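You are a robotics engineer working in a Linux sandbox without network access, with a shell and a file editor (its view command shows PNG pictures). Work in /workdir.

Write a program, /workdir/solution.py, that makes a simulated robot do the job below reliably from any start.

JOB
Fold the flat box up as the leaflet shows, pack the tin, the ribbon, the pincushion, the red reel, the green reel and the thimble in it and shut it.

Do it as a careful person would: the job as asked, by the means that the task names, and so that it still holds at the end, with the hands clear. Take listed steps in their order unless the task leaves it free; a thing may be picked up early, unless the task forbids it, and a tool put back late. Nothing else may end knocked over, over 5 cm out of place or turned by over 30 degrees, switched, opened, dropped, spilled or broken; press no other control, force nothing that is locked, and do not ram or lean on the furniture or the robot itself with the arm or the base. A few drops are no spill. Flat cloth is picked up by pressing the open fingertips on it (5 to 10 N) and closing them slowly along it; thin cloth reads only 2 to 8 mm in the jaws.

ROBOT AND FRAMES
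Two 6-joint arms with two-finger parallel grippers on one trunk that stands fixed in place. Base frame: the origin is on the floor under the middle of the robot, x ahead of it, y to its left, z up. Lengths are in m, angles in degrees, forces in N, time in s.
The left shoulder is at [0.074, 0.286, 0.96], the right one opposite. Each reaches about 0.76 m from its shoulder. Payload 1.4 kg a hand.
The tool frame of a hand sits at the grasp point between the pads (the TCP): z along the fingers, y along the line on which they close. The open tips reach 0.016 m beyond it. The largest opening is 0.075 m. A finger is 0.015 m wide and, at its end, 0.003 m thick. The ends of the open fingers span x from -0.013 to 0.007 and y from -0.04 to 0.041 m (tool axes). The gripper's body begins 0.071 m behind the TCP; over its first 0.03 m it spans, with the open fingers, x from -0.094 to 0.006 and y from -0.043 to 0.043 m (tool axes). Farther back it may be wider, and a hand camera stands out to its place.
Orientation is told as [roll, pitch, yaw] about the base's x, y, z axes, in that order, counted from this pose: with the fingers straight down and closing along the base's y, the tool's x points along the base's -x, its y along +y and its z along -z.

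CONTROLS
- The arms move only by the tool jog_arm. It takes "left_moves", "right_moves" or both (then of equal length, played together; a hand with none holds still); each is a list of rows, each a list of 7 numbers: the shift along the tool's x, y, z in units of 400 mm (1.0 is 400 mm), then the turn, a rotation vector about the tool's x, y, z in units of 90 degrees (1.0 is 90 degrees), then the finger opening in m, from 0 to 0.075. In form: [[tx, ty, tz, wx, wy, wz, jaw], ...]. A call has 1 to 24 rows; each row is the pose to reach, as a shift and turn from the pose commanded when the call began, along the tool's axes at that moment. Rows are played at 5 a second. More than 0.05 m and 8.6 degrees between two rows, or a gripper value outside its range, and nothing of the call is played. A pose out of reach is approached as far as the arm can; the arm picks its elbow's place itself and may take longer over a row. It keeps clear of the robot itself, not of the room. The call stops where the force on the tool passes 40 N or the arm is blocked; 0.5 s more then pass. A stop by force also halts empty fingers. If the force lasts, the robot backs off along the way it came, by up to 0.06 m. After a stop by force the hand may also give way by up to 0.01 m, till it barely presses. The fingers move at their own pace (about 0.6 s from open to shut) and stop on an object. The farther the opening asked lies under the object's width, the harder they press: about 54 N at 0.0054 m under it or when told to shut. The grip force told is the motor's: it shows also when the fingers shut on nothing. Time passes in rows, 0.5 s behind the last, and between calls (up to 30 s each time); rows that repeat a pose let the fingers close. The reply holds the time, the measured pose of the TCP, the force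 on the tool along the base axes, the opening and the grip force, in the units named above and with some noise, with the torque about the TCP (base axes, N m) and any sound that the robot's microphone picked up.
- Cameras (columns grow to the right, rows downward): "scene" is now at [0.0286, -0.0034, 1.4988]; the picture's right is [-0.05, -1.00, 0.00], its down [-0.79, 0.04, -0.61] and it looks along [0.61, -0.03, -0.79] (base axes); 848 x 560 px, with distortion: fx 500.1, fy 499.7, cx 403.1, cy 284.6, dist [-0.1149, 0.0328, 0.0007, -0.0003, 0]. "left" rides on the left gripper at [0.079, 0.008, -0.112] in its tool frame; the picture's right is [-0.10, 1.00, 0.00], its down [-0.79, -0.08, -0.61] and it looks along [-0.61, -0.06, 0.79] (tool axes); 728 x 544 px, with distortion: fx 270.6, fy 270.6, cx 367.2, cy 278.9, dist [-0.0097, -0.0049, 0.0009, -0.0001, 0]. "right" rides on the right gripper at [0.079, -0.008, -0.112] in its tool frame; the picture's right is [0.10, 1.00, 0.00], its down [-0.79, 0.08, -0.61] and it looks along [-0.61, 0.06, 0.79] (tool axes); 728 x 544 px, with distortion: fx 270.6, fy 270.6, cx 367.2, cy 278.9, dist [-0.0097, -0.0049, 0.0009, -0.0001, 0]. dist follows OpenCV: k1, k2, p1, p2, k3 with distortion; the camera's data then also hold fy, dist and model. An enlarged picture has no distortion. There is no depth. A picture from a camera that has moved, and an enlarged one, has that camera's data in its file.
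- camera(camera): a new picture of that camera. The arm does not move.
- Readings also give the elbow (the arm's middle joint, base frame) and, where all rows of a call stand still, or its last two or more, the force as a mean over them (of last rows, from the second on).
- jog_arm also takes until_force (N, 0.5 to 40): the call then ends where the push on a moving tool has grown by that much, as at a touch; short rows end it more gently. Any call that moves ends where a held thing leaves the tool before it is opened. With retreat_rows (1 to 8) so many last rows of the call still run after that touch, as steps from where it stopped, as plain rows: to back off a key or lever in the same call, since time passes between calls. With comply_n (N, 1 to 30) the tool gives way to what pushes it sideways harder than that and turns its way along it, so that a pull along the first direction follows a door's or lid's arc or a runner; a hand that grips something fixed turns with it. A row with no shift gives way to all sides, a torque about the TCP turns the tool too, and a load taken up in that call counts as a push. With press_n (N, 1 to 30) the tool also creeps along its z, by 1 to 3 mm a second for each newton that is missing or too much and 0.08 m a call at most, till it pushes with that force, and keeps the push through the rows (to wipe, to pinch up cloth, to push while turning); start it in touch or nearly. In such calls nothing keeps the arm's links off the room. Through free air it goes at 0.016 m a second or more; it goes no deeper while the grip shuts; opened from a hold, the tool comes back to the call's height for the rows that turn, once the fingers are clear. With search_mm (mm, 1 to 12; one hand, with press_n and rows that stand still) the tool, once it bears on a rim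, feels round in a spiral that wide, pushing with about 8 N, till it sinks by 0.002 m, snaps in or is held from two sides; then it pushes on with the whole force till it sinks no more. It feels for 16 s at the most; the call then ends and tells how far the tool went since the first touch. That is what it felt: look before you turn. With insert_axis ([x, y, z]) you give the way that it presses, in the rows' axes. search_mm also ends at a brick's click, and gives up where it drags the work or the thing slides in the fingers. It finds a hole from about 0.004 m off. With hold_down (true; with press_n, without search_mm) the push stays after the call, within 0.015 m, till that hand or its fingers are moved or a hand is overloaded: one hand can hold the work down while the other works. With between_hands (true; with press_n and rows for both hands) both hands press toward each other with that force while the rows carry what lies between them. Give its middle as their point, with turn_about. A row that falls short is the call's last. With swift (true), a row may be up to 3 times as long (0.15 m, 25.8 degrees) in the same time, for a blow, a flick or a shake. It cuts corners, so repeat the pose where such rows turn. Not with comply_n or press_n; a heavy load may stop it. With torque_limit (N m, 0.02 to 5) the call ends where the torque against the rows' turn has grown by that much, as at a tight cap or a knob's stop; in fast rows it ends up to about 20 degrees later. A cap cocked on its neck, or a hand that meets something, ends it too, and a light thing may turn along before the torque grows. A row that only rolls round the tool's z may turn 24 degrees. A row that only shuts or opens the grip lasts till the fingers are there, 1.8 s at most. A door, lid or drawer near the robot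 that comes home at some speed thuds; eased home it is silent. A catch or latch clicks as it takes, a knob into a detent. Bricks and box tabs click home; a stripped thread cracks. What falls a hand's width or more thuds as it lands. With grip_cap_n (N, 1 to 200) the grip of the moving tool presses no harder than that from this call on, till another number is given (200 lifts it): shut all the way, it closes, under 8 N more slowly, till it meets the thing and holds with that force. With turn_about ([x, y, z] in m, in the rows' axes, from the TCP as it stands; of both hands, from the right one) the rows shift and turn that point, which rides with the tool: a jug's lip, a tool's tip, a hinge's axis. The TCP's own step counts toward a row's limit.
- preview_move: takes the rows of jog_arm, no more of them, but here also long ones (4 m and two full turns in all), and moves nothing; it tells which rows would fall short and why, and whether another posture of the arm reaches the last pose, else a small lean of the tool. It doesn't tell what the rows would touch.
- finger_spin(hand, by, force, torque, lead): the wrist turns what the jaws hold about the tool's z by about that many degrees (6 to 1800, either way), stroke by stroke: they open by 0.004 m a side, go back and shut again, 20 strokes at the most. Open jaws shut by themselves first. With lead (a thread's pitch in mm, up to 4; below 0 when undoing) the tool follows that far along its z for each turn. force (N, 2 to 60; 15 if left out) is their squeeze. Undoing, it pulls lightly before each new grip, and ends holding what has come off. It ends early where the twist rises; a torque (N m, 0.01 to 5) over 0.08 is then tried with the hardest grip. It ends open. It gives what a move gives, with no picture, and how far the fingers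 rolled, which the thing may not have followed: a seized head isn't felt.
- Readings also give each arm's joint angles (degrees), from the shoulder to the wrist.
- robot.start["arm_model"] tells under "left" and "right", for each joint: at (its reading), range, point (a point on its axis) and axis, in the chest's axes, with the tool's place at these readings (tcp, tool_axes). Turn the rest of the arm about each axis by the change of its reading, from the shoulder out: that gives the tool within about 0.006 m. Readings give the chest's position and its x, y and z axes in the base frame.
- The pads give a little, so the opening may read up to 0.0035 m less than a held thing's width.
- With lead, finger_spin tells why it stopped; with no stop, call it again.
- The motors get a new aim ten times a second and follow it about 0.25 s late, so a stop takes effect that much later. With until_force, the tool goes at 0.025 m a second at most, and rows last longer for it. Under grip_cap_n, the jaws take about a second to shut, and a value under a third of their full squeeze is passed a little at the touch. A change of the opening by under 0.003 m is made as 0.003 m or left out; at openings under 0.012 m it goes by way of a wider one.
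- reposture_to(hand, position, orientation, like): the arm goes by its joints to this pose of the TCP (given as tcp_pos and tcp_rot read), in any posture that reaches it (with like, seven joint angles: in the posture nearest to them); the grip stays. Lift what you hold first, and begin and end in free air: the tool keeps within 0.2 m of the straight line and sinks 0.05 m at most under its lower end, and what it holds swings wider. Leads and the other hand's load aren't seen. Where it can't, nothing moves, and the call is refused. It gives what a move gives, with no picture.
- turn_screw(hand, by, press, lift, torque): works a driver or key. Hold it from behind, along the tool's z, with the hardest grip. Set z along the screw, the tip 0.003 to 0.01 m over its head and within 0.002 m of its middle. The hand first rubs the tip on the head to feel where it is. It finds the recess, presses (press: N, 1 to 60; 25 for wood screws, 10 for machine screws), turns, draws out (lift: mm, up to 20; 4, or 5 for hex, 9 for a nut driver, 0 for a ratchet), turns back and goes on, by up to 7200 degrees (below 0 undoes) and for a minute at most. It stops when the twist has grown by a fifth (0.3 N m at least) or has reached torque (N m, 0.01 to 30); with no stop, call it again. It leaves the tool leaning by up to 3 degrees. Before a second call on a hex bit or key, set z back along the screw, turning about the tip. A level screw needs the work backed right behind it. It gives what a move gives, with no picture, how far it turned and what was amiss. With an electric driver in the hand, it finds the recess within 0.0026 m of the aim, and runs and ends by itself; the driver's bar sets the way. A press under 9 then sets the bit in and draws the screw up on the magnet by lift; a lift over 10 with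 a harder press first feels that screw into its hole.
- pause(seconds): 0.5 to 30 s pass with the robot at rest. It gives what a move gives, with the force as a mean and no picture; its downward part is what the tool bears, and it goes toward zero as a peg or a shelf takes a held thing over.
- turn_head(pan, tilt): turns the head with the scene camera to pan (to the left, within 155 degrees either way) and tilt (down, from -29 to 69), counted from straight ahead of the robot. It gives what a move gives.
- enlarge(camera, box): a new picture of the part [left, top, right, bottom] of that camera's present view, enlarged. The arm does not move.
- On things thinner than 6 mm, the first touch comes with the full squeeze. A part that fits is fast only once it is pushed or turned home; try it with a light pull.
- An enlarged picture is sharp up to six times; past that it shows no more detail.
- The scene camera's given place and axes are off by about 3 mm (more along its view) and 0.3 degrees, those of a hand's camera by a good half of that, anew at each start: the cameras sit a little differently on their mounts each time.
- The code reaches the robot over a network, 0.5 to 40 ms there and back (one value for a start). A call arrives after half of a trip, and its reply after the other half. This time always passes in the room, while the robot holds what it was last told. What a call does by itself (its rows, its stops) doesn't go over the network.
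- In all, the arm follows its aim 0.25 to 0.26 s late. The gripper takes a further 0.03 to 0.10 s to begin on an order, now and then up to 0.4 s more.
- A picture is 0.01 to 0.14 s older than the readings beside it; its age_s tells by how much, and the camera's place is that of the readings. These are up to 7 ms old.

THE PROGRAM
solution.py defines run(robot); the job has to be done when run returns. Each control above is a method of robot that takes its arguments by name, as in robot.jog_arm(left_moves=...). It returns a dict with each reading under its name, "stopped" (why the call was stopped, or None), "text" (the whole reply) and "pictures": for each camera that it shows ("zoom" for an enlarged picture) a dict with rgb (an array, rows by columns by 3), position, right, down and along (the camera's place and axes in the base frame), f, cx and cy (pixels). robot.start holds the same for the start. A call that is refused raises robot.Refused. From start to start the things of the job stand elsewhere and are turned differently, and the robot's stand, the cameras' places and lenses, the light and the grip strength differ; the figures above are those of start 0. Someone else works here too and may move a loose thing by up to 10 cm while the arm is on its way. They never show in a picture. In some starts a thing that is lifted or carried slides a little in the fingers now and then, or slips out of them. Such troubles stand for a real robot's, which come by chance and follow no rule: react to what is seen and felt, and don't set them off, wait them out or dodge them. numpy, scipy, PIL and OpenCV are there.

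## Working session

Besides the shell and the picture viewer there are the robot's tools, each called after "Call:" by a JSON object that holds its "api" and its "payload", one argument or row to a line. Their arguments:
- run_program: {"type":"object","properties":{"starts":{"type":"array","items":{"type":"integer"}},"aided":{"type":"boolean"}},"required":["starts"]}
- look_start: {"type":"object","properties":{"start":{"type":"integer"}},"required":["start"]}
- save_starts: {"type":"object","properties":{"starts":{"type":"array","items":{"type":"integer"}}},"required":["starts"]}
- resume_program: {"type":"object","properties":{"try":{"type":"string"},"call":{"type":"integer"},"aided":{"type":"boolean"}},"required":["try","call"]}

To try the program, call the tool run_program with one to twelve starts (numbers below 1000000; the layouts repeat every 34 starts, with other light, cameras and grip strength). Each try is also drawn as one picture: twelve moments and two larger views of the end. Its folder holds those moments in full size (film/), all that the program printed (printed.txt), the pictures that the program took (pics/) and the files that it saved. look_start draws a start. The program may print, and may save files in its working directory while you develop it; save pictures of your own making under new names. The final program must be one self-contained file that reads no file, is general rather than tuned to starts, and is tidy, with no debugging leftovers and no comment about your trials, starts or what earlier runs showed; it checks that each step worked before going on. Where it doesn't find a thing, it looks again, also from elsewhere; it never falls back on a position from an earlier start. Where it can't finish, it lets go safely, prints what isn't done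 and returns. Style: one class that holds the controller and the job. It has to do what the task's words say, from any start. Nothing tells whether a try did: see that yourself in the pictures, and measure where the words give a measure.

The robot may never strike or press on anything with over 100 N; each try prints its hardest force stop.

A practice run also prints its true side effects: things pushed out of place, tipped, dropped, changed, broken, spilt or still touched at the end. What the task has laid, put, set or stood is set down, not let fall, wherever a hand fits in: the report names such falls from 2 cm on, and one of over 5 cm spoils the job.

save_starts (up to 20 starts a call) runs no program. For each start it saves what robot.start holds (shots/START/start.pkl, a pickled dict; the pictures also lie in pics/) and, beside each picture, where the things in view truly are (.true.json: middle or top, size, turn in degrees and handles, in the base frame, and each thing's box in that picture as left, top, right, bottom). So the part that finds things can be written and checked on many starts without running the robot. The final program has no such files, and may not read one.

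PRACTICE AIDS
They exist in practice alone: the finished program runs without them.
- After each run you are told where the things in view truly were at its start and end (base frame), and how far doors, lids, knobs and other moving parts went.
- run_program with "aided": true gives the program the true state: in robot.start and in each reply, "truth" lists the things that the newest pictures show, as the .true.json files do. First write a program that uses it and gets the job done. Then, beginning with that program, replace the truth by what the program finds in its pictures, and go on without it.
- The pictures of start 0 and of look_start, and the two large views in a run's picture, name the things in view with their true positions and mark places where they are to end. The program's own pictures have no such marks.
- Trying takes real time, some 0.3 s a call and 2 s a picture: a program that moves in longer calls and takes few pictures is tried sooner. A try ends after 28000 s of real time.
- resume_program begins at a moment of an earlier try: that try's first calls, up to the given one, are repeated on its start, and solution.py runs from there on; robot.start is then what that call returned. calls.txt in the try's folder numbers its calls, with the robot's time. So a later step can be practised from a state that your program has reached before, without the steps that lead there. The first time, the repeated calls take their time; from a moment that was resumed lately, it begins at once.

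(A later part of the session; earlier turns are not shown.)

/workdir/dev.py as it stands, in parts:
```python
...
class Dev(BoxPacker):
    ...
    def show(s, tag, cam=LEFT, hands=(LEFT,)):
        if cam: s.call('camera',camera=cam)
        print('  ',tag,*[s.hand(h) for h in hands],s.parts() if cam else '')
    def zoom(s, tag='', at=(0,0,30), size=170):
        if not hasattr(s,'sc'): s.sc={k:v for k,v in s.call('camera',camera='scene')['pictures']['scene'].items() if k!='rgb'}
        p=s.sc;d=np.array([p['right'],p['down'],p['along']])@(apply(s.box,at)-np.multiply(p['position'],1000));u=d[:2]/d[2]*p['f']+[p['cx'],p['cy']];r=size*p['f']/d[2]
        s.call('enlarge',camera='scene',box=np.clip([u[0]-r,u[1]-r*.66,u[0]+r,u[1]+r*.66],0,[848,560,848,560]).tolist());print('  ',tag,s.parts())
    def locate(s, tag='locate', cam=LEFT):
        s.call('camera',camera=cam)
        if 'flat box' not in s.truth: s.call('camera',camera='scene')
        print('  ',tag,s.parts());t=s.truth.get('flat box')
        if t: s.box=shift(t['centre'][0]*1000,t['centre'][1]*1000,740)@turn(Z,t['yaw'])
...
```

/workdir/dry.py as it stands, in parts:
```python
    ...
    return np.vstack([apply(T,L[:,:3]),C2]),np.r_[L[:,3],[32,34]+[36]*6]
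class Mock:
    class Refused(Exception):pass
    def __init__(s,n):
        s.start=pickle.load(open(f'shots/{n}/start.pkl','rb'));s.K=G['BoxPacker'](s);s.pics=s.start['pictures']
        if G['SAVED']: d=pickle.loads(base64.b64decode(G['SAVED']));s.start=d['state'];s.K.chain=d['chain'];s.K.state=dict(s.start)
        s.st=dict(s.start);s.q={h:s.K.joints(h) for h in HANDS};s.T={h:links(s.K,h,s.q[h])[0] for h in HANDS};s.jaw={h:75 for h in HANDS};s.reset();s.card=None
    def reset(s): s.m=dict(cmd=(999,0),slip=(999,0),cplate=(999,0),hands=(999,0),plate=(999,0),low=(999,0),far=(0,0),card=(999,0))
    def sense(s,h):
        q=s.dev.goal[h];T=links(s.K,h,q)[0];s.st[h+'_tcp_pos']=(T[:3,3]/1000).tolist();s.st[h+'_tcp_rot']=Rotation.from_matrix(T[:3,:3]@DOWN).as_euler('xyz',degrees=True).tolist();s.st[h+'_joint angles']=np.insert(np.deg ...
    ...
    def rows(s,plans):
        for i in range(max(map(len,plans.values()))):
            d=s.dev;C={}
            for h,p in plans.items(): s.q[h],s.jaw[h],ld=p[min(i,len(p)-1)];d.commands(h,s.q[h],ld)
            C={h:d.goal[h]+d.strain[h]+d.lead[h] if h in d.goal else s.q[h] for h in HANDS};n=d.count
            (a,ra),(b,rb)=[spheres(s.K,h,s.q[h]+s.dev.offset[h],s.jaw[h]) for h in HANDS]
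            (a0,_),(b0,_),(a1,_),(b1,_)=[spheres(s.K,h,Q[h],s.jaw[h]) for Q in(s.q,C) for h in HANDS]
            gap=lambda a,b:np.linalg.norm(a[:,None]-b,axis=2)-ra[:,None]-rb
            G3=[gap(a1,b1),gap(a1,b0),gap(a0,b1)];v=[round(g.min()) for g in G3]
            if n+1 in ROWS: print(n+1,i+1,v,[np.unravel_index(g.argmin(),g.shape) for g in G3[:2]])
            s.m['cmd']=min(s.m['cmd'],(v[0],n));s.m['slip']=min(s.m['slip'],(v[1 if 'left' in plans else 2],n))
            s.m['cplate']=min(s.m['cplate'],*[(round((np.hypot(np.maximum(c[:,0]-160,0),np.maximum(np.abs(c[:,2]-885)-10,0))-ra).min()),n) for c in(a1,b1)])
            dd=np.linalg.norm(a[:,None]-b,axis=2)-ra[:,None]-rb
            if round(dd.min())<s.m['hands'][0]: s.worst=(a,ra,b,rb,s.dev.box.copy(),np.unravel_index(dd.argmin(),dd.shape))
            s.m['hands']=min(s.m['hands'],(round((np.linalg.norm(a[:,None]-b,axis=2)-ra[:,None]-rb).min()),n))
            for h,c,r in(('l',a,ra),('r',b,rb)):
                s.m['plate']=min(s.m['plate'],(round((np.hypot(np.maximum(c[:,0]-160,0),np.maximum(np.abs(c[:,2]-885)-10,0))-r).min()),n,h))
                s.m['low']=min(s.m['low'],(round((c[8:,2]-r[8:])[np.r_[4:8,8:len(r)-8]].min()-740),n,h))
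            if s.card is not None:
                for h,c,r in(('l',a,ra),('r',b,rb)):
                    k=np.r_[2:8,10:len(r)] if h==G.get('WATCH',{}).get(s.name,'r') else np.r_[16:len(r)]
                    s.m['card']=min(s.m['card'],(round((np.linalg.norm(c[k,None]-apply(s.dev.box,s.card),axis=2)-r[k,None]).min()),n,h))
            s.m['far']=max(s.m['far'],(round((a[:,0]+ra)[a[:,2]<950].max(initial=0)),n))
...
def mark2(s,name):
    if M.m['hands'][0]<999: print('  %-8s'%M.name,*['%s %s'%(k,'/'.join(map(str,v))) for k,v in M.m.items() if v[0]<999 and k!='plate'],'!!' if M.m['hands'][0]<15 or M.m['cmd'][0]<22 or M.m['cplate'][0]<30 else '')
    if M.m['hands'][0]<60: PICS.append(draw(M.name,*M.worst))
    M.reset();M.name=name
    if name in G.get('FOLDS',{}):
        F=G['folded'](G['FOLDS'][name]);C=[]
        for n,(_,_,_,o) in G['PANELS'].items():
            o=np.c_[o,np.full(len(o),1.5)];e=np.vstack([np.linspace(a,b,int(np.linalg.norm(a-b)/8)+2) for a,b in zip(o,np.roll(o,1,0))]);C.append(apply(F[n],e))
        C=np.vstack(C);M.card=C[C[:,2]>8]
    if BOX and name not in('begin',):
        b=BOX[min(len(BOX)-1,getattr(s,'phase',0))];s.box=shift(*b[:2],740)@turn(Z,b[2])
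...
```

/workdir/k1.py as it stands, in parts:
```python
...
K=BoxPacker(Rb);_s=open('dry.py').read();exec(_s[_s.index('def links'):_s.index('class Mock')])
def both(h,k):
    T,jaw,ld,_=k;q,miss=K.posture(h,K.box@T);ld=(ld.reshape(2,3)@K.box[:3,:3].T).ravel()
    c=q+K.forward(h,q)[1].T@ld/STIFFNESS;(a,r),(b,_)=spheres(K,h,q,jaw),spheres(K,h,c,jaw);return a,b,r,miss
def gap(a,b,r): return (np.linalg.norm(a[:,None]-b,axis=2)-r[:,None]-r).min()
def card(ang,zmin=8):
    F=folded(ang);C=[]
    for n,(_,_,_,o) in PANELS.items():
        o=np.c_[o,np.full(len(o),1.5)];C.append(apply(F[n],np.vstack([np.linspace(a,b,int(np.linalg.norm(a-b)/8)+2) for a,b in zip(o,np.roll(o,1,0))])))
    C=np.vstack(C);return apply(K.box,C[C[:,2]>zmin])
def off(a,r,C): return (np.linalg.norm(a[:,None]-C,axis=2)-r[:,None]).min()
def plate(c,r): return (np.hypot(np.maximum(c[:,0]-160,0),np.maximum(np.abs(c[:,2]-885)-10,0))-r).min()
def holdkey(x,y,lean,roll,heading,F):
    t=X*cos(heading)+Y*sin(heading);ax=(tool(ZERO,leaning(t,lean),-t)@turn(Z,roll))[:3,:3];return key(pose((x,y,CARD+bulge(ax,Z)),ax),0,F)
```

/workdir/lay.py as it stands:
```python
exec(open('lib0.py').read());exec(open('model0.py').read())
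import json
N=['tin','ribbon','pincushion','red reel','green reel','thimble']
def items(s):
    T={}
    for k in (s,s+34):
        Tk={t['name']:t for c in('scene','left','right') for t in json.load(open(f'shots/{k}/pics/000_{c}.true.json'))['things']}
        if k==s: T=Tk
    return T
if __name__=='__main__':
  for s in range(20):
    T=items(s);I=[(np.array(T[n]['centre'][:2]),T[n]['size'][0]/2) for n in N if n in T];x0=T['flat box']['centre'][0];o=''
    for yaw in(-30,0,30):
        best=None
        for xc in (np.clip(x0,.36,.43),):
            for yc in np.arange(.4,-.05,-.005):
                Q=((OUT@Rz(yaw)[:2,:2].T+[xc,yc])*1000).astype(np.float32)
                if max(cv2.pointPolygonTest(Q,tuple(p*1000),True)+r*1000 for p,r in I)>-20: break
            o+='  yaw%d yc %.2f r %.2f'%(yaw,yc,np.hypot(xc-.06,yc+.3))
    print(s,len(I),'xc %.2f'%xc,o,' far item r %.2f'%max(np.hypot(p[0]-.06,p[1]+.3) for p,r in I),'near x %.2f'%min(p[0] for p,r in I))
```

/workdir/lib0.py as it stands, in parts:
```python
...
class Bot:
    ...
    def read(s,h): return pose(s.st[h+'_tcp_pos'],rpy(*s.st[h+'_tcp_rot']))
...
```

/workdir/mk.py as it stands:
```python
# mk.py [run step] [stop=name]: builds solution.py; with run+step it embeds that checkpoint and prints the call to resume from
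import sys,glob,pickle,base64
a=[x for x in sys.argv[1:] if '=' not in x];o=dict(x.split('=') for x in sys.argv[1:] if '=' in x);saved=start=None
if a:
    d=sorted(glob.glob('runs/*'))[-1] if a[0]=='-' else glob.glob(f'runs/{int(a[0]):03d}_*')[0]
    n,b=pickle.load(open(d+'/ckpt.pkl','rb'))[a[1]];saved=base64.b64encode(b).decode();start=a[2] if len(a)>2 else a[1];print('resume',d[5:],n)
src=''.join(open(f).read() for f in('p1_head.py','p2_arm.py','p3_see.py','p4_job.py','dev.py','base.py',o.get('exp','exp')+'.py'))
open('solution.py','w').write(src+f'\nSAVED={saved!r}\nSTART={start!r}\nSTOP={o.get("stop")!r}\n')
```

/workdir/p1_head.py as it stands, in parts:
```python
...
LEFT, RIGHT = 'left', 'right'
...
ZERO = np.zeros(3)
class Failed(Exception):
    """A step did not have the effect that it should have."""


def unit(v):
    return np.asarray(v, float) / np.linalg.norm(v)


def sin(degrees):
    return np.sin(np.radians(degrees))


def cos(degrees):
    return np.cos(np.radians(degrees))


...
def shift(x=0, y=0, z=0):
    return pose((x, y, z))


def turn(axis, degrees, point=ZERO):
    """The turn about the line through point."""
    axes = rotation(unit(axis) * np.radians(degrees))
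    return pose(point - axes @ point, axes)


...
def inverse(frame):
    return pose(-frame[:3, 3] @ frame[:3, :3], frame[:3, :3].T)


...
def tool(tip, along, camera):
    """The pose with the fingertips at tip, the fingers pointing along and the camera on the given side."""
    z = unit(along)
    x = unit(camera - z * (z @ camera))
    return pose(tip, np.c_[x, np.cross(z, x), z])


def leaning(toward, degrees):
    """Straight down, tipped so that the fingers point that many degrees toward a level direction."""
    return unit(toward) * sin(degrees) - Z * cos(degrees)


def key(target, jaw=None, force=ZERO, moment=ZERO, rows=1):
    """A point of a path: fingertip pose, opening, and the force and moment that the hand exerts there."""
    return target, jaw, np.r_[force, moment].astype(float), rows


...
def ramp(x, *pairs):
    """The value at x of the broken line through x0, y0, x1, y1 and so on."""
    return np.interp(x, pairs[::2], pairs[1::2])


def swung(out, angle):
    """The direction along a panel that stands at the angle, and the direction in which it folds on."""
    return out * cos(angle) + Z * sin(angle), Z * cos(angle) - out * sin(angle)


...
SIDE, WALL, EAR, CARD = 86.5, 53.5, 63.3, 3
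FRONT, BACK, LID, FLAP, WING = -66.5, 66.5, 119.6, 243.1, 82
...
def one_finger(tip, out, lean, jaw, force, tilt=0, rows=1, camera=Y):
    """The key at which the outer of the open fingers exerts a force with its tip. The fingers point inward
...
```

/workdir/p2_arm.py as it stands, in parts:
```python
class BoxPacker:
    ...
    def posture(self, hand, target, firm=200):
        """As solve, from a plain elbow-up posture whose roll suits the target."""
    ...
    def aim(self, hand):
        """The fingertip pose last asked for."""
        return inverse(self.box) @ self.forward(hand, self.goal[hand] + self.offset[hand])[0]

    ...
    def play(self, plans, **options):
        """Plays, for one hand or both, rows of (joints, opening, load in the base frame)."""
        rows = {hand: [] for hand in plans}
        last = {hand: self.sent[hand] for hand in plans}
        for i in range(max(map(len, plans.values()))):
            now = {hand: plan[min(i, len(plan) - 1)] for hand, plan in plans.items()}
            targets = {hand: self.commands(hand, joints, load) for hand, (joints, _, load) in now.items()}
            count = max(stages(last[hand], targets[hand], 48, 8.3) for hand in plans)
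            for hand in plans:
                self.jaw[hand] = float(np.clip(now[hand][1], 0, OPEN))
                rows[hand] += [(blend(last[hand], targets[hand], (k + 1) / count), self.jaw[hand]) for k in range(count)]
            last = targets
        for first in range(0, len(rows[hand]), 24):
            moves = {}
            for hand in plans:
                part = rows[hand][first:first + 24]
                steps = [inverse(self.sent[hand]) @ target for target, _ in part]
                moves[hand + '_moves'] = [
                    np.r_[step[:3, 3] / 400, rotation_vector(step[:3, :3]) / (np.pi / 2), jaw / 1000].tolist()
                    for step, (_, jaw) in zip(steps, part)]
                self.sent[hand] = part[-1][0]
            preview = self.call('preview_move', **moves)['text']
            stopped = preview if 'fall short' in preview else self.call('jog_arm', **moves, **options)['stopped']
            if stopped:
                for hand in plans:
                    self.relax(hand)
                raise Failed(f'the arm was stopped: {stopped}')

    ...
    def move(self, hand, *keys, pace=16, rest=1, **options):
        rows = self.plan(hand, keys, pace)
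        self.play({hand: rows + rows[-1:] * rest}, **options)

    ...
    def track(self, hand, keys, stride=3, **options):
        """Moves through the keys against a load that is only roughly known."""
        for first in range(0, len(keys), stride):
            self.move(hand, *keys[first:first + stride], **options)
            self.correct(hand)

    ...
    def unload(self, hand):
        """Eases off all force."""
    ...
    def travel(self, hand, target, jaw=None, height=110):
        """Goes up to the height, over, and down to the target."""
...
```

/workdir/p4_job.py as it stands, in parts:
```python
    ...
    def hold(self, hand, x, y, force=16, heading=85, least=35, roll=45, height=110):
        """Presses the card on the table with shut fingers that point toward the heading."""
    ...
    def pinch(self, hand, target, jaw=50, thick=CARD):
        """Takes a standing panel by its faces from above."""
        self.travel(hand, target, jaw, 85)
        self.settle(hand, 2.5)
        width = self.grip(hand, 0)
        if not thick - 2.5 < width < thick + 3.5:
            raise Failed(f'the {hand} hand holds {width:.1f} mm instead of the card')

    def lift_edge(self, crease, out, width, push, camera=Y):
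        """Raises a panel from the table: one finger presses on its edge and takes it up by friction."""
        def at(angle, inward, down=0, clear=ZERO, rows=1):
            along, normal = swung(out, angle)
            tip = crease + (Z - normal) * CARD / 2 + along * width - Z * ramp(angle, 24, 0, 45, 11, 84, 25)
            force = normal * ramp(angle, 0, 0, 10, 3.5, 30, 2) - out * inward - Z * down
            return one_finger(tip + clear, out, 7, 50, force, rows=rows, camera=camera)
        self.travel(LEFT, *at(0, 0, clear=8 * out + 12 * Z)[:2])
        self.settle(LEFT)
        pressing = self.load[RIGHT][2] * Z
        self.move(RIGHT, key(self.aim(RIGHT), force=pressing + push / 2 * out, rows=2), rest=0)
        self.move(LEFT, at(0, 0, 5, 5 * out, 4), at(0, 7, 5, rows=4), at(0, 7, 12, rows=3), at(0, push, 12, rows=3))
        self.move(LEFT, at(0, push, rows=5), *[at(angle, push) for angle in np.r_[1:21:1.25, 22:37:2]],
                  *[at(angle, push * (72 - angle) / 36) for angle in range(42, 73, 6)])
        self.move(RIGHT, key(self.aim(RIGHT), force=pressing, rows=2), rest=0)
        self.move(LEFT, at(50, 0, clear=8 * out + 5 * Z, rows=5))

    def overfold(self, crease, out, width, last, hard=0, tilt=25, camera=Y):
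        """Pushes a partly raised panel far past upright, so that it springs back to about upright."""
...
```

View /workdir/tmp/m1.png

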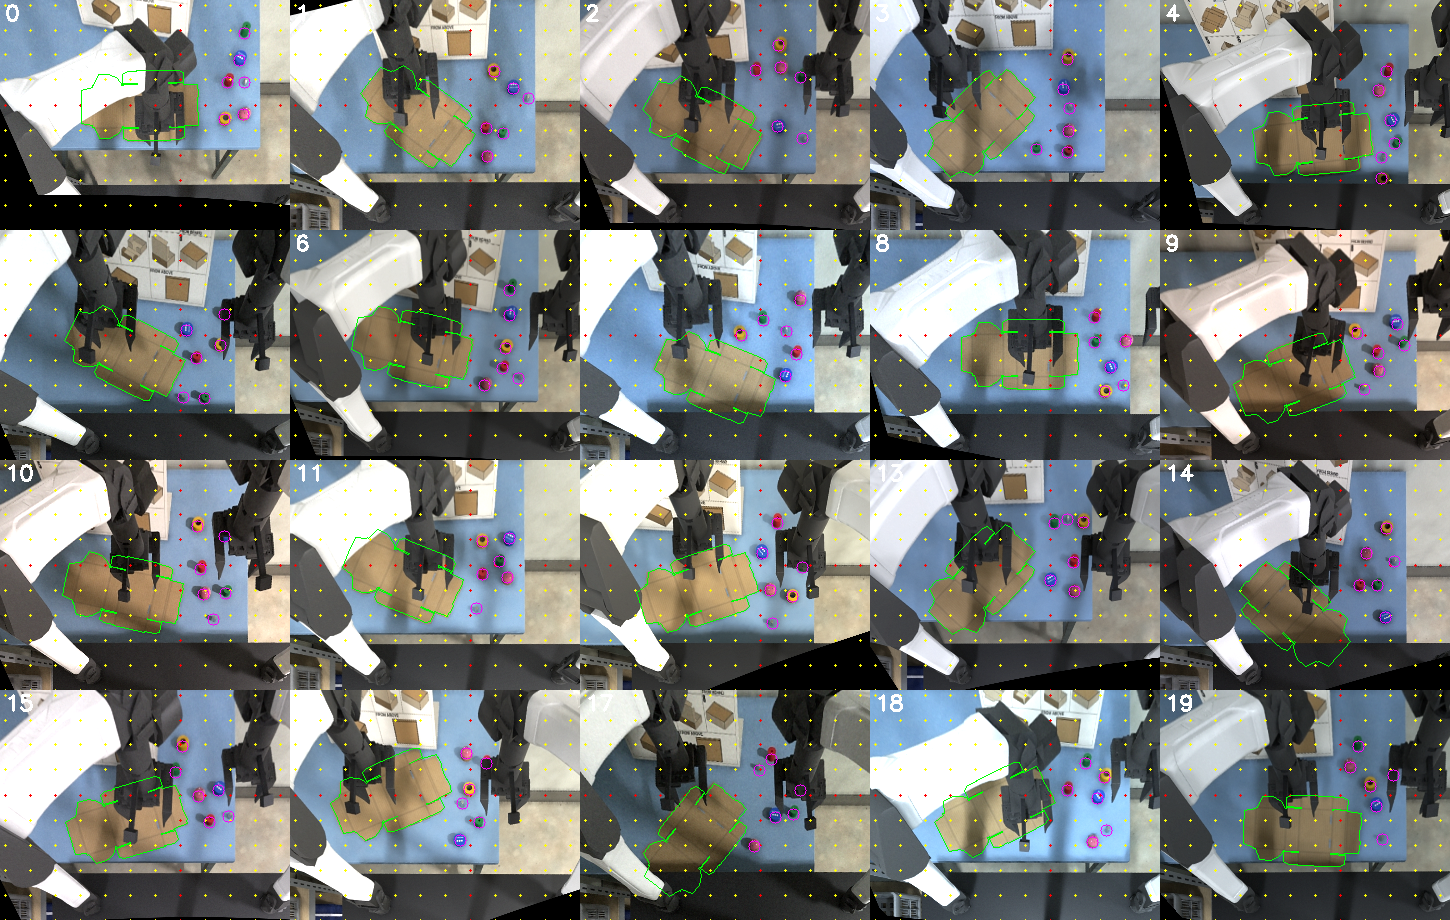

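```bash
cd /workdir && cat > tmp/t2.py <<'EOF'
exec(open('lay.py').read().split("if __name__")[0])
for lim in(-70,-50,-30,-10,10,30):
    o=[]
    for s in range(20):
        T=items(s);I=[(np.array(T[n]['centre'][:2])*1000,T[n]['size'][0]*500) for n in N if n in T]
        o.append(sum((p[1]+r>lim) and 295<p[0]+r and p[0]-r<500 for p,r in I))
    print(lim,o,sum(o))
EOF
python3 tmp/t2.py
cat > tmp/t3.py <<'EOF'
exec(open('k1.py').read())
TR={'far side':90,'near side':90,'far back ear':90,'near back ear':90,'far front ear':90,'near front ear':90,'front':90,'top':90,'inner':90}
def lkeys(crease,out,width,cam,tilt,push,lat):
    L=[one_finger(crease+out*width,out,7,50,-out*push-12*Z,0,1,cam)]
    for a in(45,):
        al,n=swung(out,a);L.append(one_finger(crease+al*width-11*Z,out,7,50,-out*push*.7+2*n,0,1,cam))
    for a in(60,100,135,160):
        al,n=swung(out,a);d=ramp(a,15,11,35,17,60,22,90,18,120,12)*(Z if a<90 else al)
        L.append(one_finger(crease+lat+al*width-d+Z*7*sin(tilt),out,ramp(a,70,7,110,0),ramp(a,84,50,120,30),n*ramp(a,15,1,70,3,132,7,160,9),tilt,1,cam))
    return L
for yc in(70,100,130,160):
  K.box=shift(395,yc,740);C=card(TR)
  for name,crease,out,w,cam,tilt,xs,ys in(('far',np.array([82,188,0]),X,45.6,Y,25,(-50,-30,-10),(140,155)),('near',np.array([-82,188,0]),-X,45.6,Y,25,(10,30,50),(140,155)),('flap',np.array([0,243,0]),Y,44.6,-X,0,(0,-30),(150,165))):
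    Ls=[both(LEFT,k) for k in lkeys(crease,out,w,cam,tilt,11,15*Y*(name!='flap'))];best=[]
    for x,y,lean,roll,hd in itertools.product(xs,ys,(30,36,42,48,52),(-90,-60,-30,0,30,60,90),(50,65,80,95)):
        a,b,r,miss=both(RIGHT,holdkey(x,y,lean,roll,hd,-21*Z))
        if miss>.5 or K.posture(RIGHT,K.box@shift(15*cos(hd),15*sin(hd))@holdkey(x,y,lean,roll,hd,ZERO)[0])[1]>.5: continue
        k=np.r_[1:8,9:len(r)];c=off(a[k],r[k],C)
        if c<5: continue
        g=min(gap(l[1],b,r) for l in Ls);best.append((round(min(g-15,c*2)),round(g),round(c),x,y,lean,roll,hd))
    print(yc,name,'Lmiss %.0f'%max(l[3] for l in Ls),sorted(best)[::-1][:3])
EOF
time python3 tmp/t3.py
```

```text
-70 [np.int64(0), np.int64(2), np.int64(1), np.int64(4), np.int64(0), np.int64(2), np.int64(1), np.int64(1), np.int64(0), np.int64(1), np.int64(1), np.int64(2), np.int64(1), np.int64(1), np.int64(1), np.int64(1), np.int64(3), np.int64(2), np.int64(0), np.int64(0)] 24
-50 [np.int64(0), np.int64(2), np.int64(1), np.int64(1), np.int64(0), np.int64(2), np.int64(1), np.int64(1), np.int64(0), np.int64(1), np.int64(0), np.int64(2), np.int64(1), np.int64(1), np.int64(0), np.int64(0), np.int64(3), np.int64(2), np.int64(0), np.int64(0)] 18
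-30 [np.int64(0), np.int64(0), np.int64(0), np.int64(1), np.int64(0), np.int64(1), np.int64(0), np.int64(1), np.int64(0), np.int64(0), np.int64(0), np.int64(1), np.int64(1), np.int64(1), np.int64(0), np.int64(0), np.int64(3), np.int64(1), np.int64(0), np.int64(0)] 10
-10 [np.int64(0), np.int64(0), np.int64(0), np.int64(1), np.int64(0), np.int64(1), np.int64(0), np.int64(1), np.int64(0), np.int64(0), np.int64(0), np.int64(0), np.int64(0), np.int64(1), np.int64(0), np.int64(0), np.int64(2), np.int64(1), np.int64(0), np.int64(0)] 7
10 [np.int64(0), np.int64(0), np.int64(0), np.int64(1), np.int64(0), np.int64(0), np.int64(0), np.int64(1), np.int64(0), np.int64(0), np.int64(0), np.int64(0), np.int64(0), np.int64(1), np.int64(0), np.int64(0), np.int64(2), np.int64(1), np.int64(0), np.int64(0)] 6
30 [np.int64(0), np.int64(0), np.int64(0), np.int64(1), np.int64(0), np.int64(0), np.int64(0), np.int64(1), np.int64(0), np.int64(0), np.int64(0), np.int64(0), np.int64(0), np.int64(0), np.int64(0), np.int64(0), np.int64(2), np.int64(1), np.int64(0), np.int64(0)] 5
70 far Lmiss 0 [(51, 83, 25, -50, 155, 36, -90, 50), (49, 64, 31, -50, 155, 30, -90, 50), (47, 62, 25, -30, 155, 42, -60, 50)]
70 near Lmiss 0 [(31, 46, 21, 30, 155, 48, 0, 95), (30, 55, 15, 30, 155, 52, 0, 95), (27, 42, 17, 50, 155, 48, 0, 80)]
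70 flap Lmiss 0 [(49, 68, 24, 0, 165, 42, -90, 50), (49, 68, 24, -30, 165, 42, -90, 50), (49, 64, 28, 0, 165, 48, -60, 50)]
100 far Lmiss 0 [(53, 68, 31, -50, 155, 30, -90, 50), (51, 84, 25, -50, 155, 36, -90, 50), (49, 64, 25, -30, 155, 42, -60, 50)]
100 near Lmiss 0 [(30, 45, 15, 10, 155, 52, 0, 95), (28, 48, 14, 50, 155, 52, -30, 80), (25, 40, 13, 30, 155, 52, -30, 80)]
100 flap Lmiss 0 [(51, 66, 28, 0, 165, 48, -60, 50), (49, 76, 24, -30, 165, 42, -90, 50), (49, 68, 24, 0, 165, 42, -90, 50)]
130 far Lmiss 0 [(51, 81, 25, -50, 155, 36, -90, 50), (45, 98, 23, -50, 155, 42, -90, 50), (45, 67, 22, -50, 140, 36, -60, 50)]
130 near Lmiss 0 [(28, 48, 14, 10, 140, 42, 60, 65), (28, 43, 16, 10, 155, 52, 0, 80), (27, 50, 13, 50, 140, 52, -30, 65)]
130 flap Lmiss 0 [(49, 84, 24, -30, 165, 42, -90, 50), (49, 66, 25, -30, 150, 42, -60, 50), (49, 64, 28, 0, 165, 48, -60, 50)]
160 far Lmiss 0 [(44, 125, 22, -50, 155, 52, -90, 50), (44, 114, 22, -50, 155, 48, -90, 50), (41, 88, 21, -50, 155, 52, -30, 50)]
160 near Lmiss 0 [(31, 46, 16, 10, 140, 52, 0, 65), (11, 85, 5, 10, 140, 52, 60, 65), (11, 27, 6, 10, 140, 52, -60, 50)]
160 flap Lmiss 0 [(39, 113, 19, -30, 165, 52, -90, 50), (31, 79, 15, -30, 165, 52, -30, 65), (30, 76, 15, -30, 150, 48, -30, 65)]
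real	1m6.951s
user	1m7.096s
sys	0m0.032s
```

```bash
cd /workdir && cat > tmp/t3.py <<'EOF'
exec(open('k1.py').read())
import sys
TR={'far side':90,'near side':90,'far back ear':90,'near back ear':90,'far front ear':90,'near front ear':90,'front':90,'top':90,'inner':90}
def lkeys(crease,out,width,cam,tilt,push,lat):
    L=[one_finger(crease+out*width,out,7,50,-out*push-12*Z,0,1,cam)]
    for a in(45,):
        al,n=swung(out,a);L.append(one_finger(crease+al*width-11*Z,out,7,50,-out*push*.7+2*n,0,1,cam))
    for a in(60,100,135,165):
        al,n=swung(out,a);d=ramp(a,15,11,35,17,60,22,90,18,120,12)*(Z if a<90 else al)
        L.append(one_finger(crease+lat+al*width-d+Z*7*sin(tilt),out,ramp(a,70,7,110,0),ramp(a,84,50,120,30),n*ramp(a,15,1,70,3,132,7,160,9),tilt,1,cam))
    return L
if __name__=='__main__':
  yc=int(sys.argv[1]);K.box=shift(395,yc,740)
  for name,crease,out,w,cam,tilt,xs,ys,st in(('far',np.array([82,188,0]),X,45.6,Y,25,(-40,-20,0),(145,160),[{'far wing':a} for a in(90,130,165)]),
   ('near',np.array([-82,188,0]),-X,45.6,Y,25,(10,25,40),(140,155),[{'far wing':97,'near wing':a} for a in(90,130,165)]),
   ('flap',np.array([0,243,0]),Y,44.6,-X,0,(15,0,-15,-30),(150,165),[{'far wing':97,'near wing':97,'flap':a} for a in(90,165)])):
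    C=np.unique(np.vstack([card({**TR,**d}) for d in st]).round(1),axis=0)
    Ls=[both(LEFT,k) for k in lkeys(crease,out,w,cam,tilt,11,15*Y*(name!='flap'))];best=[]
    for x,y,lean,roll,hd in itertools.product(xs,ys,(36,42,48),(-90,-60,-30,0,30,60,90),(50,60,70,80,90)):
        hk=holdkey(x,y,lean,roll,hd,-21*Z);a,b,r,miss=both(RIGHT,hk)
        if miss>.5: continue
        k=np.r_[1:8,9:len(r)];c=off(a[k],r[k],C)
        if c<5 or K.posture(RIGHT,K.box@shift(15*cos(hd),15*sin(hd))@hk[0])[1]>.5: continue
        g=min(gap(l[1],b,r) for l in Ls);best.append((round(min(g-15,c*2)),round(g),round(c),x,y,lean,roll,hd))
    print(yc,name,'Lmiss %.0f'%max(l[3] for l in Ls),sorted(best)[::-1][:4])
EOF
(python3 tmp/t3.py 105 & python3 tmp/t3.py 125; wait) | sort
```

```text
105 far Lmiss 0 [(53, 69, 27, -20, 160, 48, -60, 50), (52, 72, 26, -40, 160, 36, -90, 50), (48, 65, 24, -40, 160, 42, -60, 60), (44, 89, 22, -40, 160, 42, -90, 50)]
105 flap Lmiss 0 [(41, 68, 20, -15, 150, 48, -30, 60), (41, 58, 21, 0, 150, 48, -30, 60), (41, 58, 20, -15, 165, 48, -30, 60), (41, 56, 25, -15, 165, 48, -30, 70)]
105 near Lmiss 0 [(25, 40, 14, 40, 140, 48, -30, 80), (23, 43, 12, 40, 155, 36, -90, 80), (23, 38, 12, 10, 155, 42, 60, 70), (22, 47, 11, 25, 140, 48, 0, 90)]
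125 far Lmiss 0 [(52, 67, 27, -20, 160, 48, -60, 50), (48, 65, 24, -40, 160, 42, -60, 60), (44, 88, 22, -40, 160, 42, -90, 50), (39, 104, 20, -40, 160, 48, -90, 50)]
125 flap Lmiss 0 [(41, 68, 20, -15, 150, 48, -30, 60), (41, 58, 21, 0, 150, 48, -30, 60), (41, 58, 20, -15, 165, 48, -30, 60), (41, 56, 25, -15, 165, 48, -30, 70)]
125 near Lmiss 0 [(28, 47, 14, 40, 140, 48, -30, 80), (24, 39, 15, 40, 140, 48, -30, 70), (24, 39, 13, 10, 155, 48, -30, 90), (23, 43, 12, 40, 155, 42, -90, 70)]
```

```bash
cd /workdir && python3 - <<'EOF'
import re
h=open('p1_head.py').read()
h=h.replace('''    """A step did not have the effect that it should have."""
''','''    """A step did not have the effect that it should have."""


class Slipped(Failed):
    """What the fingers held has left them."""
''')
open('p1_head.py','w').write(h)
a=open('p2_arm.py').read()
a=a.replace("raise Failed(f'the arm was stopped: {stopped}')","raise (Slipped if 'left the tool' in stopped else Failed)(f'the arm was stopped: {stopped}')")
open('p2_arm.py','w').write(a)
j=open('p4_job.py').read()
j+='''
    # ---------------------------------------------------------------- the front wall

    def fold_front(self):
        """The left hand lifts the box by an ear to let the right one under the front wall, and then holds it down."""
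        def at(y, z, lean, jaw, forward=0, upward=0, rows=1):
            hand = turn(X, lean) @ turn(Y, ramp(lean, 0, -28, 30, 0)) @ tool(ZERO, -Z, -X)
            tip, force = np.array([-45, y, z]), forward * Y + upward * Z
            middle = tip - hand[:3, 1] * jaw / 2
            return key(shift(*middle) @ hand, jaw, force, np.cross(tip - middle, force), rows)
        ear = np.array([-48, EAR, 20])
        grip = tool(ear, leaning(X, 6), -X)
        self.pinch(LEFT, grip, 40)
        self.travel(RIGHT, at(-200, 12, 47, 0)[0], 0, 30 if self.aim(RIGHT)[2, 3] < 40 else 110)
        self.move(LEFT, key(shift(z=22) @ turn(X, -5, ear) @ grip, rows=5))
        self.move(RIGHT, at(-150, 12, 47, 0), at(-146, 46, 47, 0))
        self.move(LEFT, key(grip, rows=5), key(grip, force=-14 * Z, rows=3))
        self.track(RIGHT, [at(-136, 54, 47, 0, 1, 2), at(-123, 63, 47, 0, 2, 2), at(-108, 73, 45, 10, 2, 1.5),
                           at(-91, 82, 42, 25, 3, 1), at(-74, 87, 38, 45, 3)], 5)
        self.show('up', RIGHT)
        self.track(RIGHT, [at(-58, 89, 36, 58, 4, -1), at(-44, 85, 35, 64, 4, -3), at(-33, 76, 35, 64, 3, -4),
                           at(-28, 66, 35, 64, 2, -5)], 2)
        self.show('over', RIGHT)
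        self.unload(LEFT)
        self.grip(LEFT, 30)
        self.move(LEFT, key(shift(z=50) @ self.aim(LEFT)), key(shift(y=90, z=110) @ self.aim(LEFT)))
        try:
            self.track(RIGHT, [at(-26, 52, 20, 62, 1, -6), at(-25, 40, 12, 56, 0, -6), at(-27, 28, 5, 50, 0, -5),
                               at(-34, 15, 0, 50, 0, -3)], 2)
        except Slipped:
            pass
        self.show('down', RIGHT, (RIGHT,))
        print(self.grip(RIGHT, 0, 35))
        self.show('pinched', RIGHT, (RIGHT,))

    # ---------------------------------------------------------------- the lid

    def fold_wing(self, sign):
        if sign > 0:
            self.hold(RIGHT, -20, 160, 21, heading=50, least=48, roll=-60)
        else:
            self.hold(RIGHT, 40, 142, 21, heading=80, least=48, roll=-30)
        self.lift_edge(np.array([sign * WING, 188, 0]), sign * X, 45.6, 11 + sign)
        self.show('lifted')
        self.overfold(np.array([sign * WING, 203, 0]), sign * X, 45.6, 168)

    def fold_flap(self):
        self.hold(RIGHT, -15, 163, 22, heading=62, least=48, roll=-30)
        self.lift_edge(np.array([-10, FLAP, 0]), Y, 44.6, 13, -X)
        self.show('lifted')
        self.overfold(np.array([-10, FLAP, 0]), Y, 44.6, 172, 3, 0, -X)
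'''
open('p4_job.py','w').write(j)
EOF
cat > exp.py <<'EOF'
def front(s):
    s.unload(RIGHT);s.move(RIGHT,key(shift(y=-45,z=20)@s.aim(RIGHT)));s.fold_front()
def carry(s):
    s.unload(RIGHT);g=shift(395,115,740);m=inverse(s.box)@g;a=s.aim(RIGHT)
    s.move(RIGHT,key(shift(z=5)@a),key(shift(z=5)@m@a),key(m@a));s.box=g
    s.grip(RIGHT,40);s.move(RIGHT,key(shift(z=90)@s.aim(RIGHT)));s.locate('done',RIGHT);s.zoom()
def up2(s,tag='up'):
    s.unload(LEFT);s.travel(LEFT,tool((0,300,130),-Z,Y));s.locate(tag)
STEPS=[('front',front),('carry',carry),('wing1',lambda s:(s.fold_wing(1),up2(s))),('wing2',lambda s:(s.fold_wing(-1),up2(s))),('flap',lambda s:(s.fold_flap(),up2(s))),('fin',fin)]
TR={'far side':90,'near side':90,'far back ear':90,'near back ear':90,'far front ear':90,'near front ear':90,'front':90,'top':90,'inner':90}
FOLDS={'wing1':TR,'wing2':{**TR,'far wing':97},'flap':{**TR,'far wing':97,'near wing':97}}
EOF
python3 mk.py 41 fin front && python3 dry.py | cut -c1-170
```

```text
resume 041_start19 281
  front    cmd 30/306 slip 24/309 cplate 30/315 hands 48/311 low 28/281/r far 488/283 
  carry    cmd 53/323 slip 51/323 cplate 22/325 hands 63/325 low 66/323/r far 445/329 !!
  wing1    cmd 35/335 slip -11/347 cplate 5/339 hands 33/335 low 35/339/r far 599/362 card 27/339/r !!
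  wing2    cmd -23/398 slip -42/400 cplate 19/384 hands -11/400 low 21/390/r far 446/431 card 10/388/r !!
  flap     cmd 20/437 slip -20/451 cplate 21/447 hands 6/474 low 21/435/r far 498/480 card 10/437/r !!
  fin      cmd 15/488 slip 18/488 cplate 51/486 hands 31/488 low 21/486/r far 448/492 card 23/488/r !!
```

```bash
cd /workdir && python3 - <<'EOF'
d=open('dry.py').read()
d=d.replace("n=d.count\n","n=d.count;NAME[n]=ST()\n")
d=d.replace("class Mock:","import inspect\nNAME={}\ndef ST():\n    f=sys._getframe();o=[]\n    while f: o.append(f.f_code.co_name);f=f.f_back\n    o=o[o.index('play2')+1:];return '<'.join([x for x in o if x not in('move','<lambda>','run','<module>')][:2])\nclass Mock:")
d=d.replace("'%s %s'%(k,'/'.join(map(str,v)))","'%s %s'%(k,'/'.join(map(str,v))+(':'+NAME[v[1]] if v[0]<dict(cmd=25,cplate=30,hands=20,card=8,low=12).get(k,-999) else ''))")
open('dry.py','w').write(d)
t=open('tmp/t3.py').read()
t=t.replace("if miss>.5: continue","if miss>.5 or plate(b,r)<33: continue")
open('tmp/t3.py','w').write(t)
EOF
python3 dry.py | cut -c1-220; (python3 tmp/t3.py 115 & python3 tmp/t3.py 135; wait) | sort
```

```text
  front    cmd 30/306 slip 24/309 cplate 30/315 hands 48/311 low 28/281/r far 488/283 
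  carry    cmd 53/323 slip 51/323 cplate 22/325:carry hands 63/325 low 66/323/r far 445/329 !!
  wing1    cmd 35/335 slip -11/347 cplate 5/339:hold<fold_wing hands 33/335 low 35/339/r far 599/362 card 27/339/r !!
  wing2    cmd -23/398:lift_edge<fold_wing slip -42/400 cplate 19/384:unload<travel hands -11/400:lift_edge<fold_wing low 21/390/r far 446/431 card 10/388/r !!
  flap     cmd 20/437:travel<hold slip -20/451 cplate 21/447:lift_edge<fold_flap hands 6/474:track<overfold low 21/435/r far 498/480 card 10/437/r !!
  fin      cmd 15/488:travel<park slip 18/488 cplate 51/486 hands 31/488 low 21/486/r far 448/492 card 23/488/r !!
115 far Lmiss 0 [(32, 47, 20, -40, 160, 48, -30, 70), (29, 44, 15, -20, 145, 48, -30, 60), (28, 43, 17, 0, 160, 48, -60, 60), (27, 42, 22, -40, 160, 36, -60, 70)]
115 flap Lmiss 0 [(41, 68, 20, -15, 150, 48, -30, 60), (41, 58, 21, 0, 150, 48, -30, 60), (41, 58, 20, -15, 165, 48, -30, 60), (41, 56, 25, -15, 165, 48, -30, 70)]
115 near Lmiss 0 [(28, 44, 14, 40, 140, 48, -30, 80), (25, 40, 14, 40, 155, 48, -30, 80), (24, 40, 12, 10, 140, 48, 0, 90), (23, 39, 12, 40, 155, 42, -90, 70)]
135 far Lmiss 0 [(32, 47, 20, -40, 160, 48, -30, 70), (28, 43, 15, -20, 145, 48, -30, 60), (24, 39, 17, -40, 160, 48, 0, 60), (22, 46, 11, -40, 145, 48, 0, 60)]
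135 flap Lmiss 0 [(41, 68, 20, -15, 150, 48, -30, 60), (41, 58, 21, 0, 150, 48, -30, 60), (41, 56, 25, -15, 165, 48, -30, 70), (39, 54, 20, -15, 150, 48, 0, 80)]
135 near Lmiss 0 [(27, 42, 15, 40, 140, 48, -30, 70), (24, 39, 16, 10, 140, 48, 0, 80), (23, 38, 15, 25, 140, 48, 0, 70), (23, 38, 12, 10, 155, 48, -30, 80)]
```

```bash
cd /workdir && python3 dry.py @401 @475 | cut -c1-120 | awk 'NR%3==0' | head -20
```

```text
  wing1    cmd 35/335 slip -11/347 cplate 5/339:hold<fold_wing hands 33/335 low 35/339/r far 599/362 card 27/339/r !!
401 3 [-7, -36, 20] [(15, 32), (15, 25)]
401 6 [4, -42, 20] [(15, 32), (15, 25)]
401 9 [9, -37, 20] [(15, 32), (15, 25)]
401 12 [14, -30, 19] [(7, 32), (15, 25)]
401 15 [14, -27, 19] [(7, 32), (13, 22)]
401 18 [15, -28, 19] [(7, 32), (13, 22)]
401 21 [16, -25, 19] [(7, 32), (13, 22)]
401 24 [17, -22, 18] [(7, 32), (13, 22)]
401 27 [15, -26, 16] [(7, 32), (13, 22)]
401 30 [10, -35, 12] [(15, 32), (15, 25)]
401 33 [-6, -27, 4] [(15, 32), (15, 25)]
401 36 [-10, -25, -2] [(15, 32), (15, 21)]
475 2 [37, -13, 51] [(16, 32), (28, 24)]
  flap     cmd 20/437:travel<hold slip -20/451 cplate 21/447:lift_edge<fold_flap hands 6/474:track<overfold low 21/435/r
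```

View /workdir/tmp/m1.png

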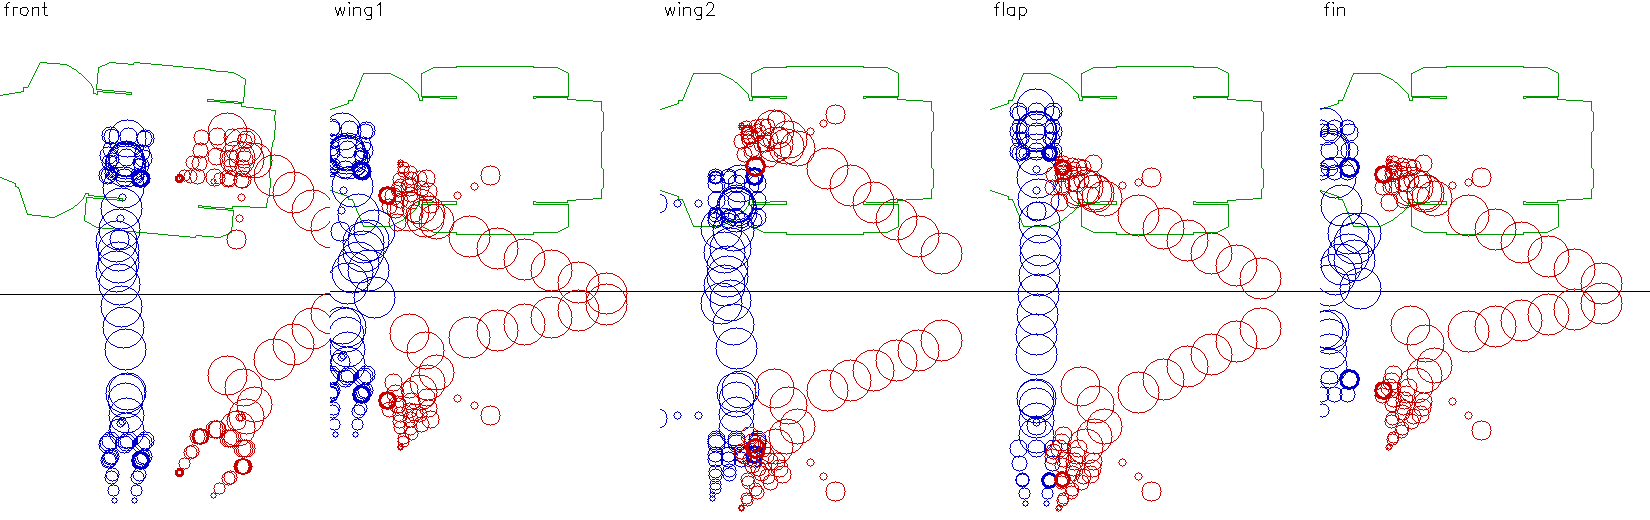

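```bash
cd /workdir && cat > tmp/t3.py <<'EOF'
exec(open('k1.py').read())
import sys
TR={'far side':90,'near side':90,'far back ear':90,'near back ear':90,'far front ear':90,'near front ear':90,'front':90,'top':90,'inner':90}
def lkeys(crease,out,width,cam,tilt,push,lat,t0):
    L=[one_finger(crease+out*width+Z*7*sin(t0),out,7,50,-out*push-12*Z,t0,1,cam)]
    for a,f in((36,1),(54,.5),(72,0)):
        al,n=swung(out,a);L.append(one_finger(crease+al*width-ramp(a,24,0,45,11,84,25)*Z,out,7,50,-out*push*f+2*n,t0,1,cam))
    for a in(60,100,135,165):
        al,n=swung(out,a);d=ramp(a,15,11,35,17,60,22,90,18,120,12)*(Z if a<90 else al)
        L.append(one_finger(crease+lat+al*width-d+Z*7*sin(tilt),out,ramp(a,70,7,110,0),ramp(a,84,50,120,30),n*ramp(a,15,1,70,3,132,7,160,9),tilt,1,cam))
    return L
J=dict(far=(np.array([82,190,0]),X,45.6,[(Y,25,0),(Y,25,15)],(-50,-30,-10),(145,160),[{'far wing':a} for a in(90,130,165)]),
   near=(np.array([-82,190,0]),-X,45.6,[(Y,25,0),(Y,25,15),(Y,30,25)],(10,30,50,65),(135,150),[{'far wing':97,'near wing':a} for a in(90,130,165)]),
   near0=(np.array([-82,190,0]),-X,45.6,[(Y,25,0),(Y,25,15),(Y,30,25)],(30,50,70),(135,150,165),[{'near wing':a} for a in(90,130,165)]),
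   flap=(np.array([0,243,0]),Y,44.6,[(-X,0,0)],(15,0,-15,-30),(140,150,165),[{'far wing':97,'near wing':97,'flap':a} for a in(90,165)]))
K.box=shift(395,115,740)
for name in sys.argv[1:]:
    crease,out,w,V,xs,ys,st=J[name]
    C=np.unique(np.vstack([card({**TR,**d}) for d in st]).round(1),axis=0)
    Ls={i:[both(LEFT,k) for k in lkeys(crease,out,w,cam,tilt,11,13*Y*(name!='flap'),t0)] for i,(cam,tilt,t0) in enumerate(V)};best={i:[] for i in Ls}
    for x,y,lean,roll,hd in itertools.product(xs,ys,(40,46,52),(-90,-60,-30,0,30,60,90),(50,60,70,80,90)):
        hk=holdkey(x,y,lean,roll,hd,-21*Z);a,b,r,miss=both(RIGHT,hk)
        if miss>.5 or plate(b,r)<33: continue
        k=np.r_[1:8,9:len(r)];c=off(a[k],r[k],C)
        if c<6 or K.posture(RIGHT,K.box@shift(15*cos(hd),15*sin(hd))@hk[0])[1]>.5: continue
        for i in Ls:
            g=min(gap(l[1],b,r) for l in Ls[i]);t=min(gap(l[0],a,r) for l in Ls[i]);best[i].append((round(min(g-10,t,c*2.5)),round(g),round(t),round(c),x,y,lean,roll,hd))
    for i in Ls: print(name,V[i][1:],'Lmiss %.0f'%max(l[3] for l in Ls[i]),*sorted(best[i])[::-1][:3])
EOF
(python3 tmp/t3.py far near0 & python3 tmp/t3.py near flap; wait) | sort
```

```text
far (25, 0) Lmiss 0 (36, 50, 36, 15, -30, 160, 52, -30, 70) (33, 47, 33, 18, -10, 160, 46, -60, 60) (31, 60, 31, 15, -50, 145, 46, 0, 50)
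far (25, 15) Lmiss 0 (38, 57, 43, 15, -50, 160, 46, -30, 80) (36, 70, 36, 15, -30, 160, 52, -30, 70) (36, 56, 36, 17, -30, 160, 40, -60, 70)
flap (0, 0) Lmiss 0 (29, 69, 29, 14, -30, 150, 46, -30, 70) (29, 54, 29, 15, -30, 140, 40, -30, 70) (28, 50, 30, 11, -30, 140, 40, -30, 80)
near (25, 0) Lmiss 0 (17, 48, 17, 10, 30, 135, 40, 60, 60) (16, 59, 20, 6, 10, 135, 52, 30, 80) (16, 49, 16, 7, 50, 150, 52, 0, 70)
near (25, 15) Lmiss 0 (26, 83, 32, 10, 30, 135, 40, 60, 60) (24, 80, 24, 12, 10, 135, 40, 60, 70) (22, 91, 28, 9, 10, 135, 52, 30, 70)
near (30, 25) Lmiss 0 (33, 92, 33, 13, 10, 135, 40, 60, 60) (31, 96, 39, 12, 10, 135, 40, 60, 70) (26, 97, 44, 10, 30, 135, 40, 60, 60)
near0 (25, 0) Lmiss 0 (17, 48, 17, 10, 30, 135, 40, 60, 60) (16, 49, 16, 7, 50, 150, 52, 0, 70) (15, 45, 15, 7, 50, 135, 52, 0, 60)
near0 (25, 15) Lmiss 0 (26, 83, 32, 10, 30, 135, 40, 60, 60) (22, 90, 33, 9, 30, 135, 52, 30, 60) (20, 75, 22, 8, 30, 135, 40, 60, 50)
near0 (30, 25) Lmiss 0 (26, 97, 44, 10, 30, 135, 40, 60, 60) (24, 98, 31, 10, 30, 150, 46, 60, 50) (23, 80, 23, 12, 50, 135, 46, 0, 60)
```

```bash
cd /workdir && python3 - <<'EOF'
j=open('p4_job.py').read()
j=j.replace("def lift_edge(self, crease, out, width, push, camera=Y):","def lift_edge(self, crease, out, width, push, tilt=0, camera=Y):")
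j=j.replace("return one_finger(tip + clear, out, 7, 50, force, rows=rows, camera=camera)","return one_finger(tip + clear + Z * 7 * sin(tilt), out, 7, 50, force, tilt, rows, camera)")
j=j.replace("self.hold(RIGHT, -20, 160, 21, heading=50, least=48, roll=-60)","self.hold(RIGHT, -40, 160, 21, heading=73, least=46, roll=-30)")
j=j.replace("self.hold(RIGHT, 40, 142, 21, heading=80, least=48, roll=-30)","self.hold(RIGHT, 22, 137, 22, heading=63, least=40, roll=60)")
j=j.replace("self.lift_edge(np.array([sign * WING, 188, 0]), sign * X, 45.6, 11 + sign)","self.lift_edge(np.array([sign * WING, 184, 0]), sign * X, 45.6, 11 + sign, 18)")
j=j.replace("self.hold(RIGHT, -15, 163, 22, heading=62, least=48, roll=-30)","self.hold(RIGHT, -33, 155, 23, heading=70, least=46, roll=-30)")
j=j.replace("self.lift_edge(np.array([-10, FLAP, 0]), Y, 44.6, 13, -X)","self.lift_edge(np.array([-10, FLAP, 0]), Y, 44.6, 13, 0, -X)")
j=j.replace("self.overfold(np.array([-10, FLAP, 0]), Y, 44.6, 172, 3, 0, -X)","self.overfold(np.array([8, FLAP, 0]), Y, 44.6, 172, 3, 0, -X)")
j=j.replace("key(shift(y=90, z=110) @ self.aim(LEFT)))","key(shift(x=40, y=140, z=110) @ self.aim(LEFT)))")
open('p4_job.py','w').write(j)
e=open('exp.py').read()
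e=e.replace("tool((0,300,130),-Z,Y)","tool((0,320,130),leaning(-Y,10),Y)").replace("g=shift(395,115,740)","g=shift(405,115,740)")
open('exp.py','w').write(e)
EOF
python3 mk.py 41 fin front && python3 dry.py | cut -c1-220
```

```text
resume 041_start19 281
  front    cmd 30/306 slip 24/309 cplate 30/315 hands 48/311 low 28/281/r far 489/320 
  carry    cmd 114/323 slip 112/323 cplate 22/325:carry hands 120/325 low 66/323/r far 489/329 !!
  wing1    cmd 38/347 slip 4/347 cplate 42/339 hands 35/372 low 26/339/r far 609/362 card 20/339/r 
  wing2    cmd 34/400 slip -8/400 cplate 56/384 hands 32/402 low 26/384/r far 456/433 card 7/392/r:hold<fold_wing 
  flap     cmd 43/478 slip -12/478 cplate 29/451:lift_edge<fold_flap hands 21/478 low 26/445/r far 526/484 card 7/437/r:unload<travel !!
  fin      cmd 60/492 slip 64/492 cplate 59/490 hands 77/492 low 26/490/r far 456/496 card 16/490/r 
```

```bash
cd /workdir && sed -i 's/ramp(lean, 0, -28, 30, 0)/ramp(lean, 0, -20, 30, 0)/' p4_job.py && python3 mk.py 41 fin front && python3 dry.py | cut -c1-220 | head -2
```

```text
resume 041_start19 281
  front    cmd 30/306 slip 24/309 cplate 34/317 hands 48/311 low 28/281/r far 489/320 
  carry    cmd 104/323 slip 102/323 cplate 28/325:carry hands 114/325 low 69/323/r far 489/329 !!
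```

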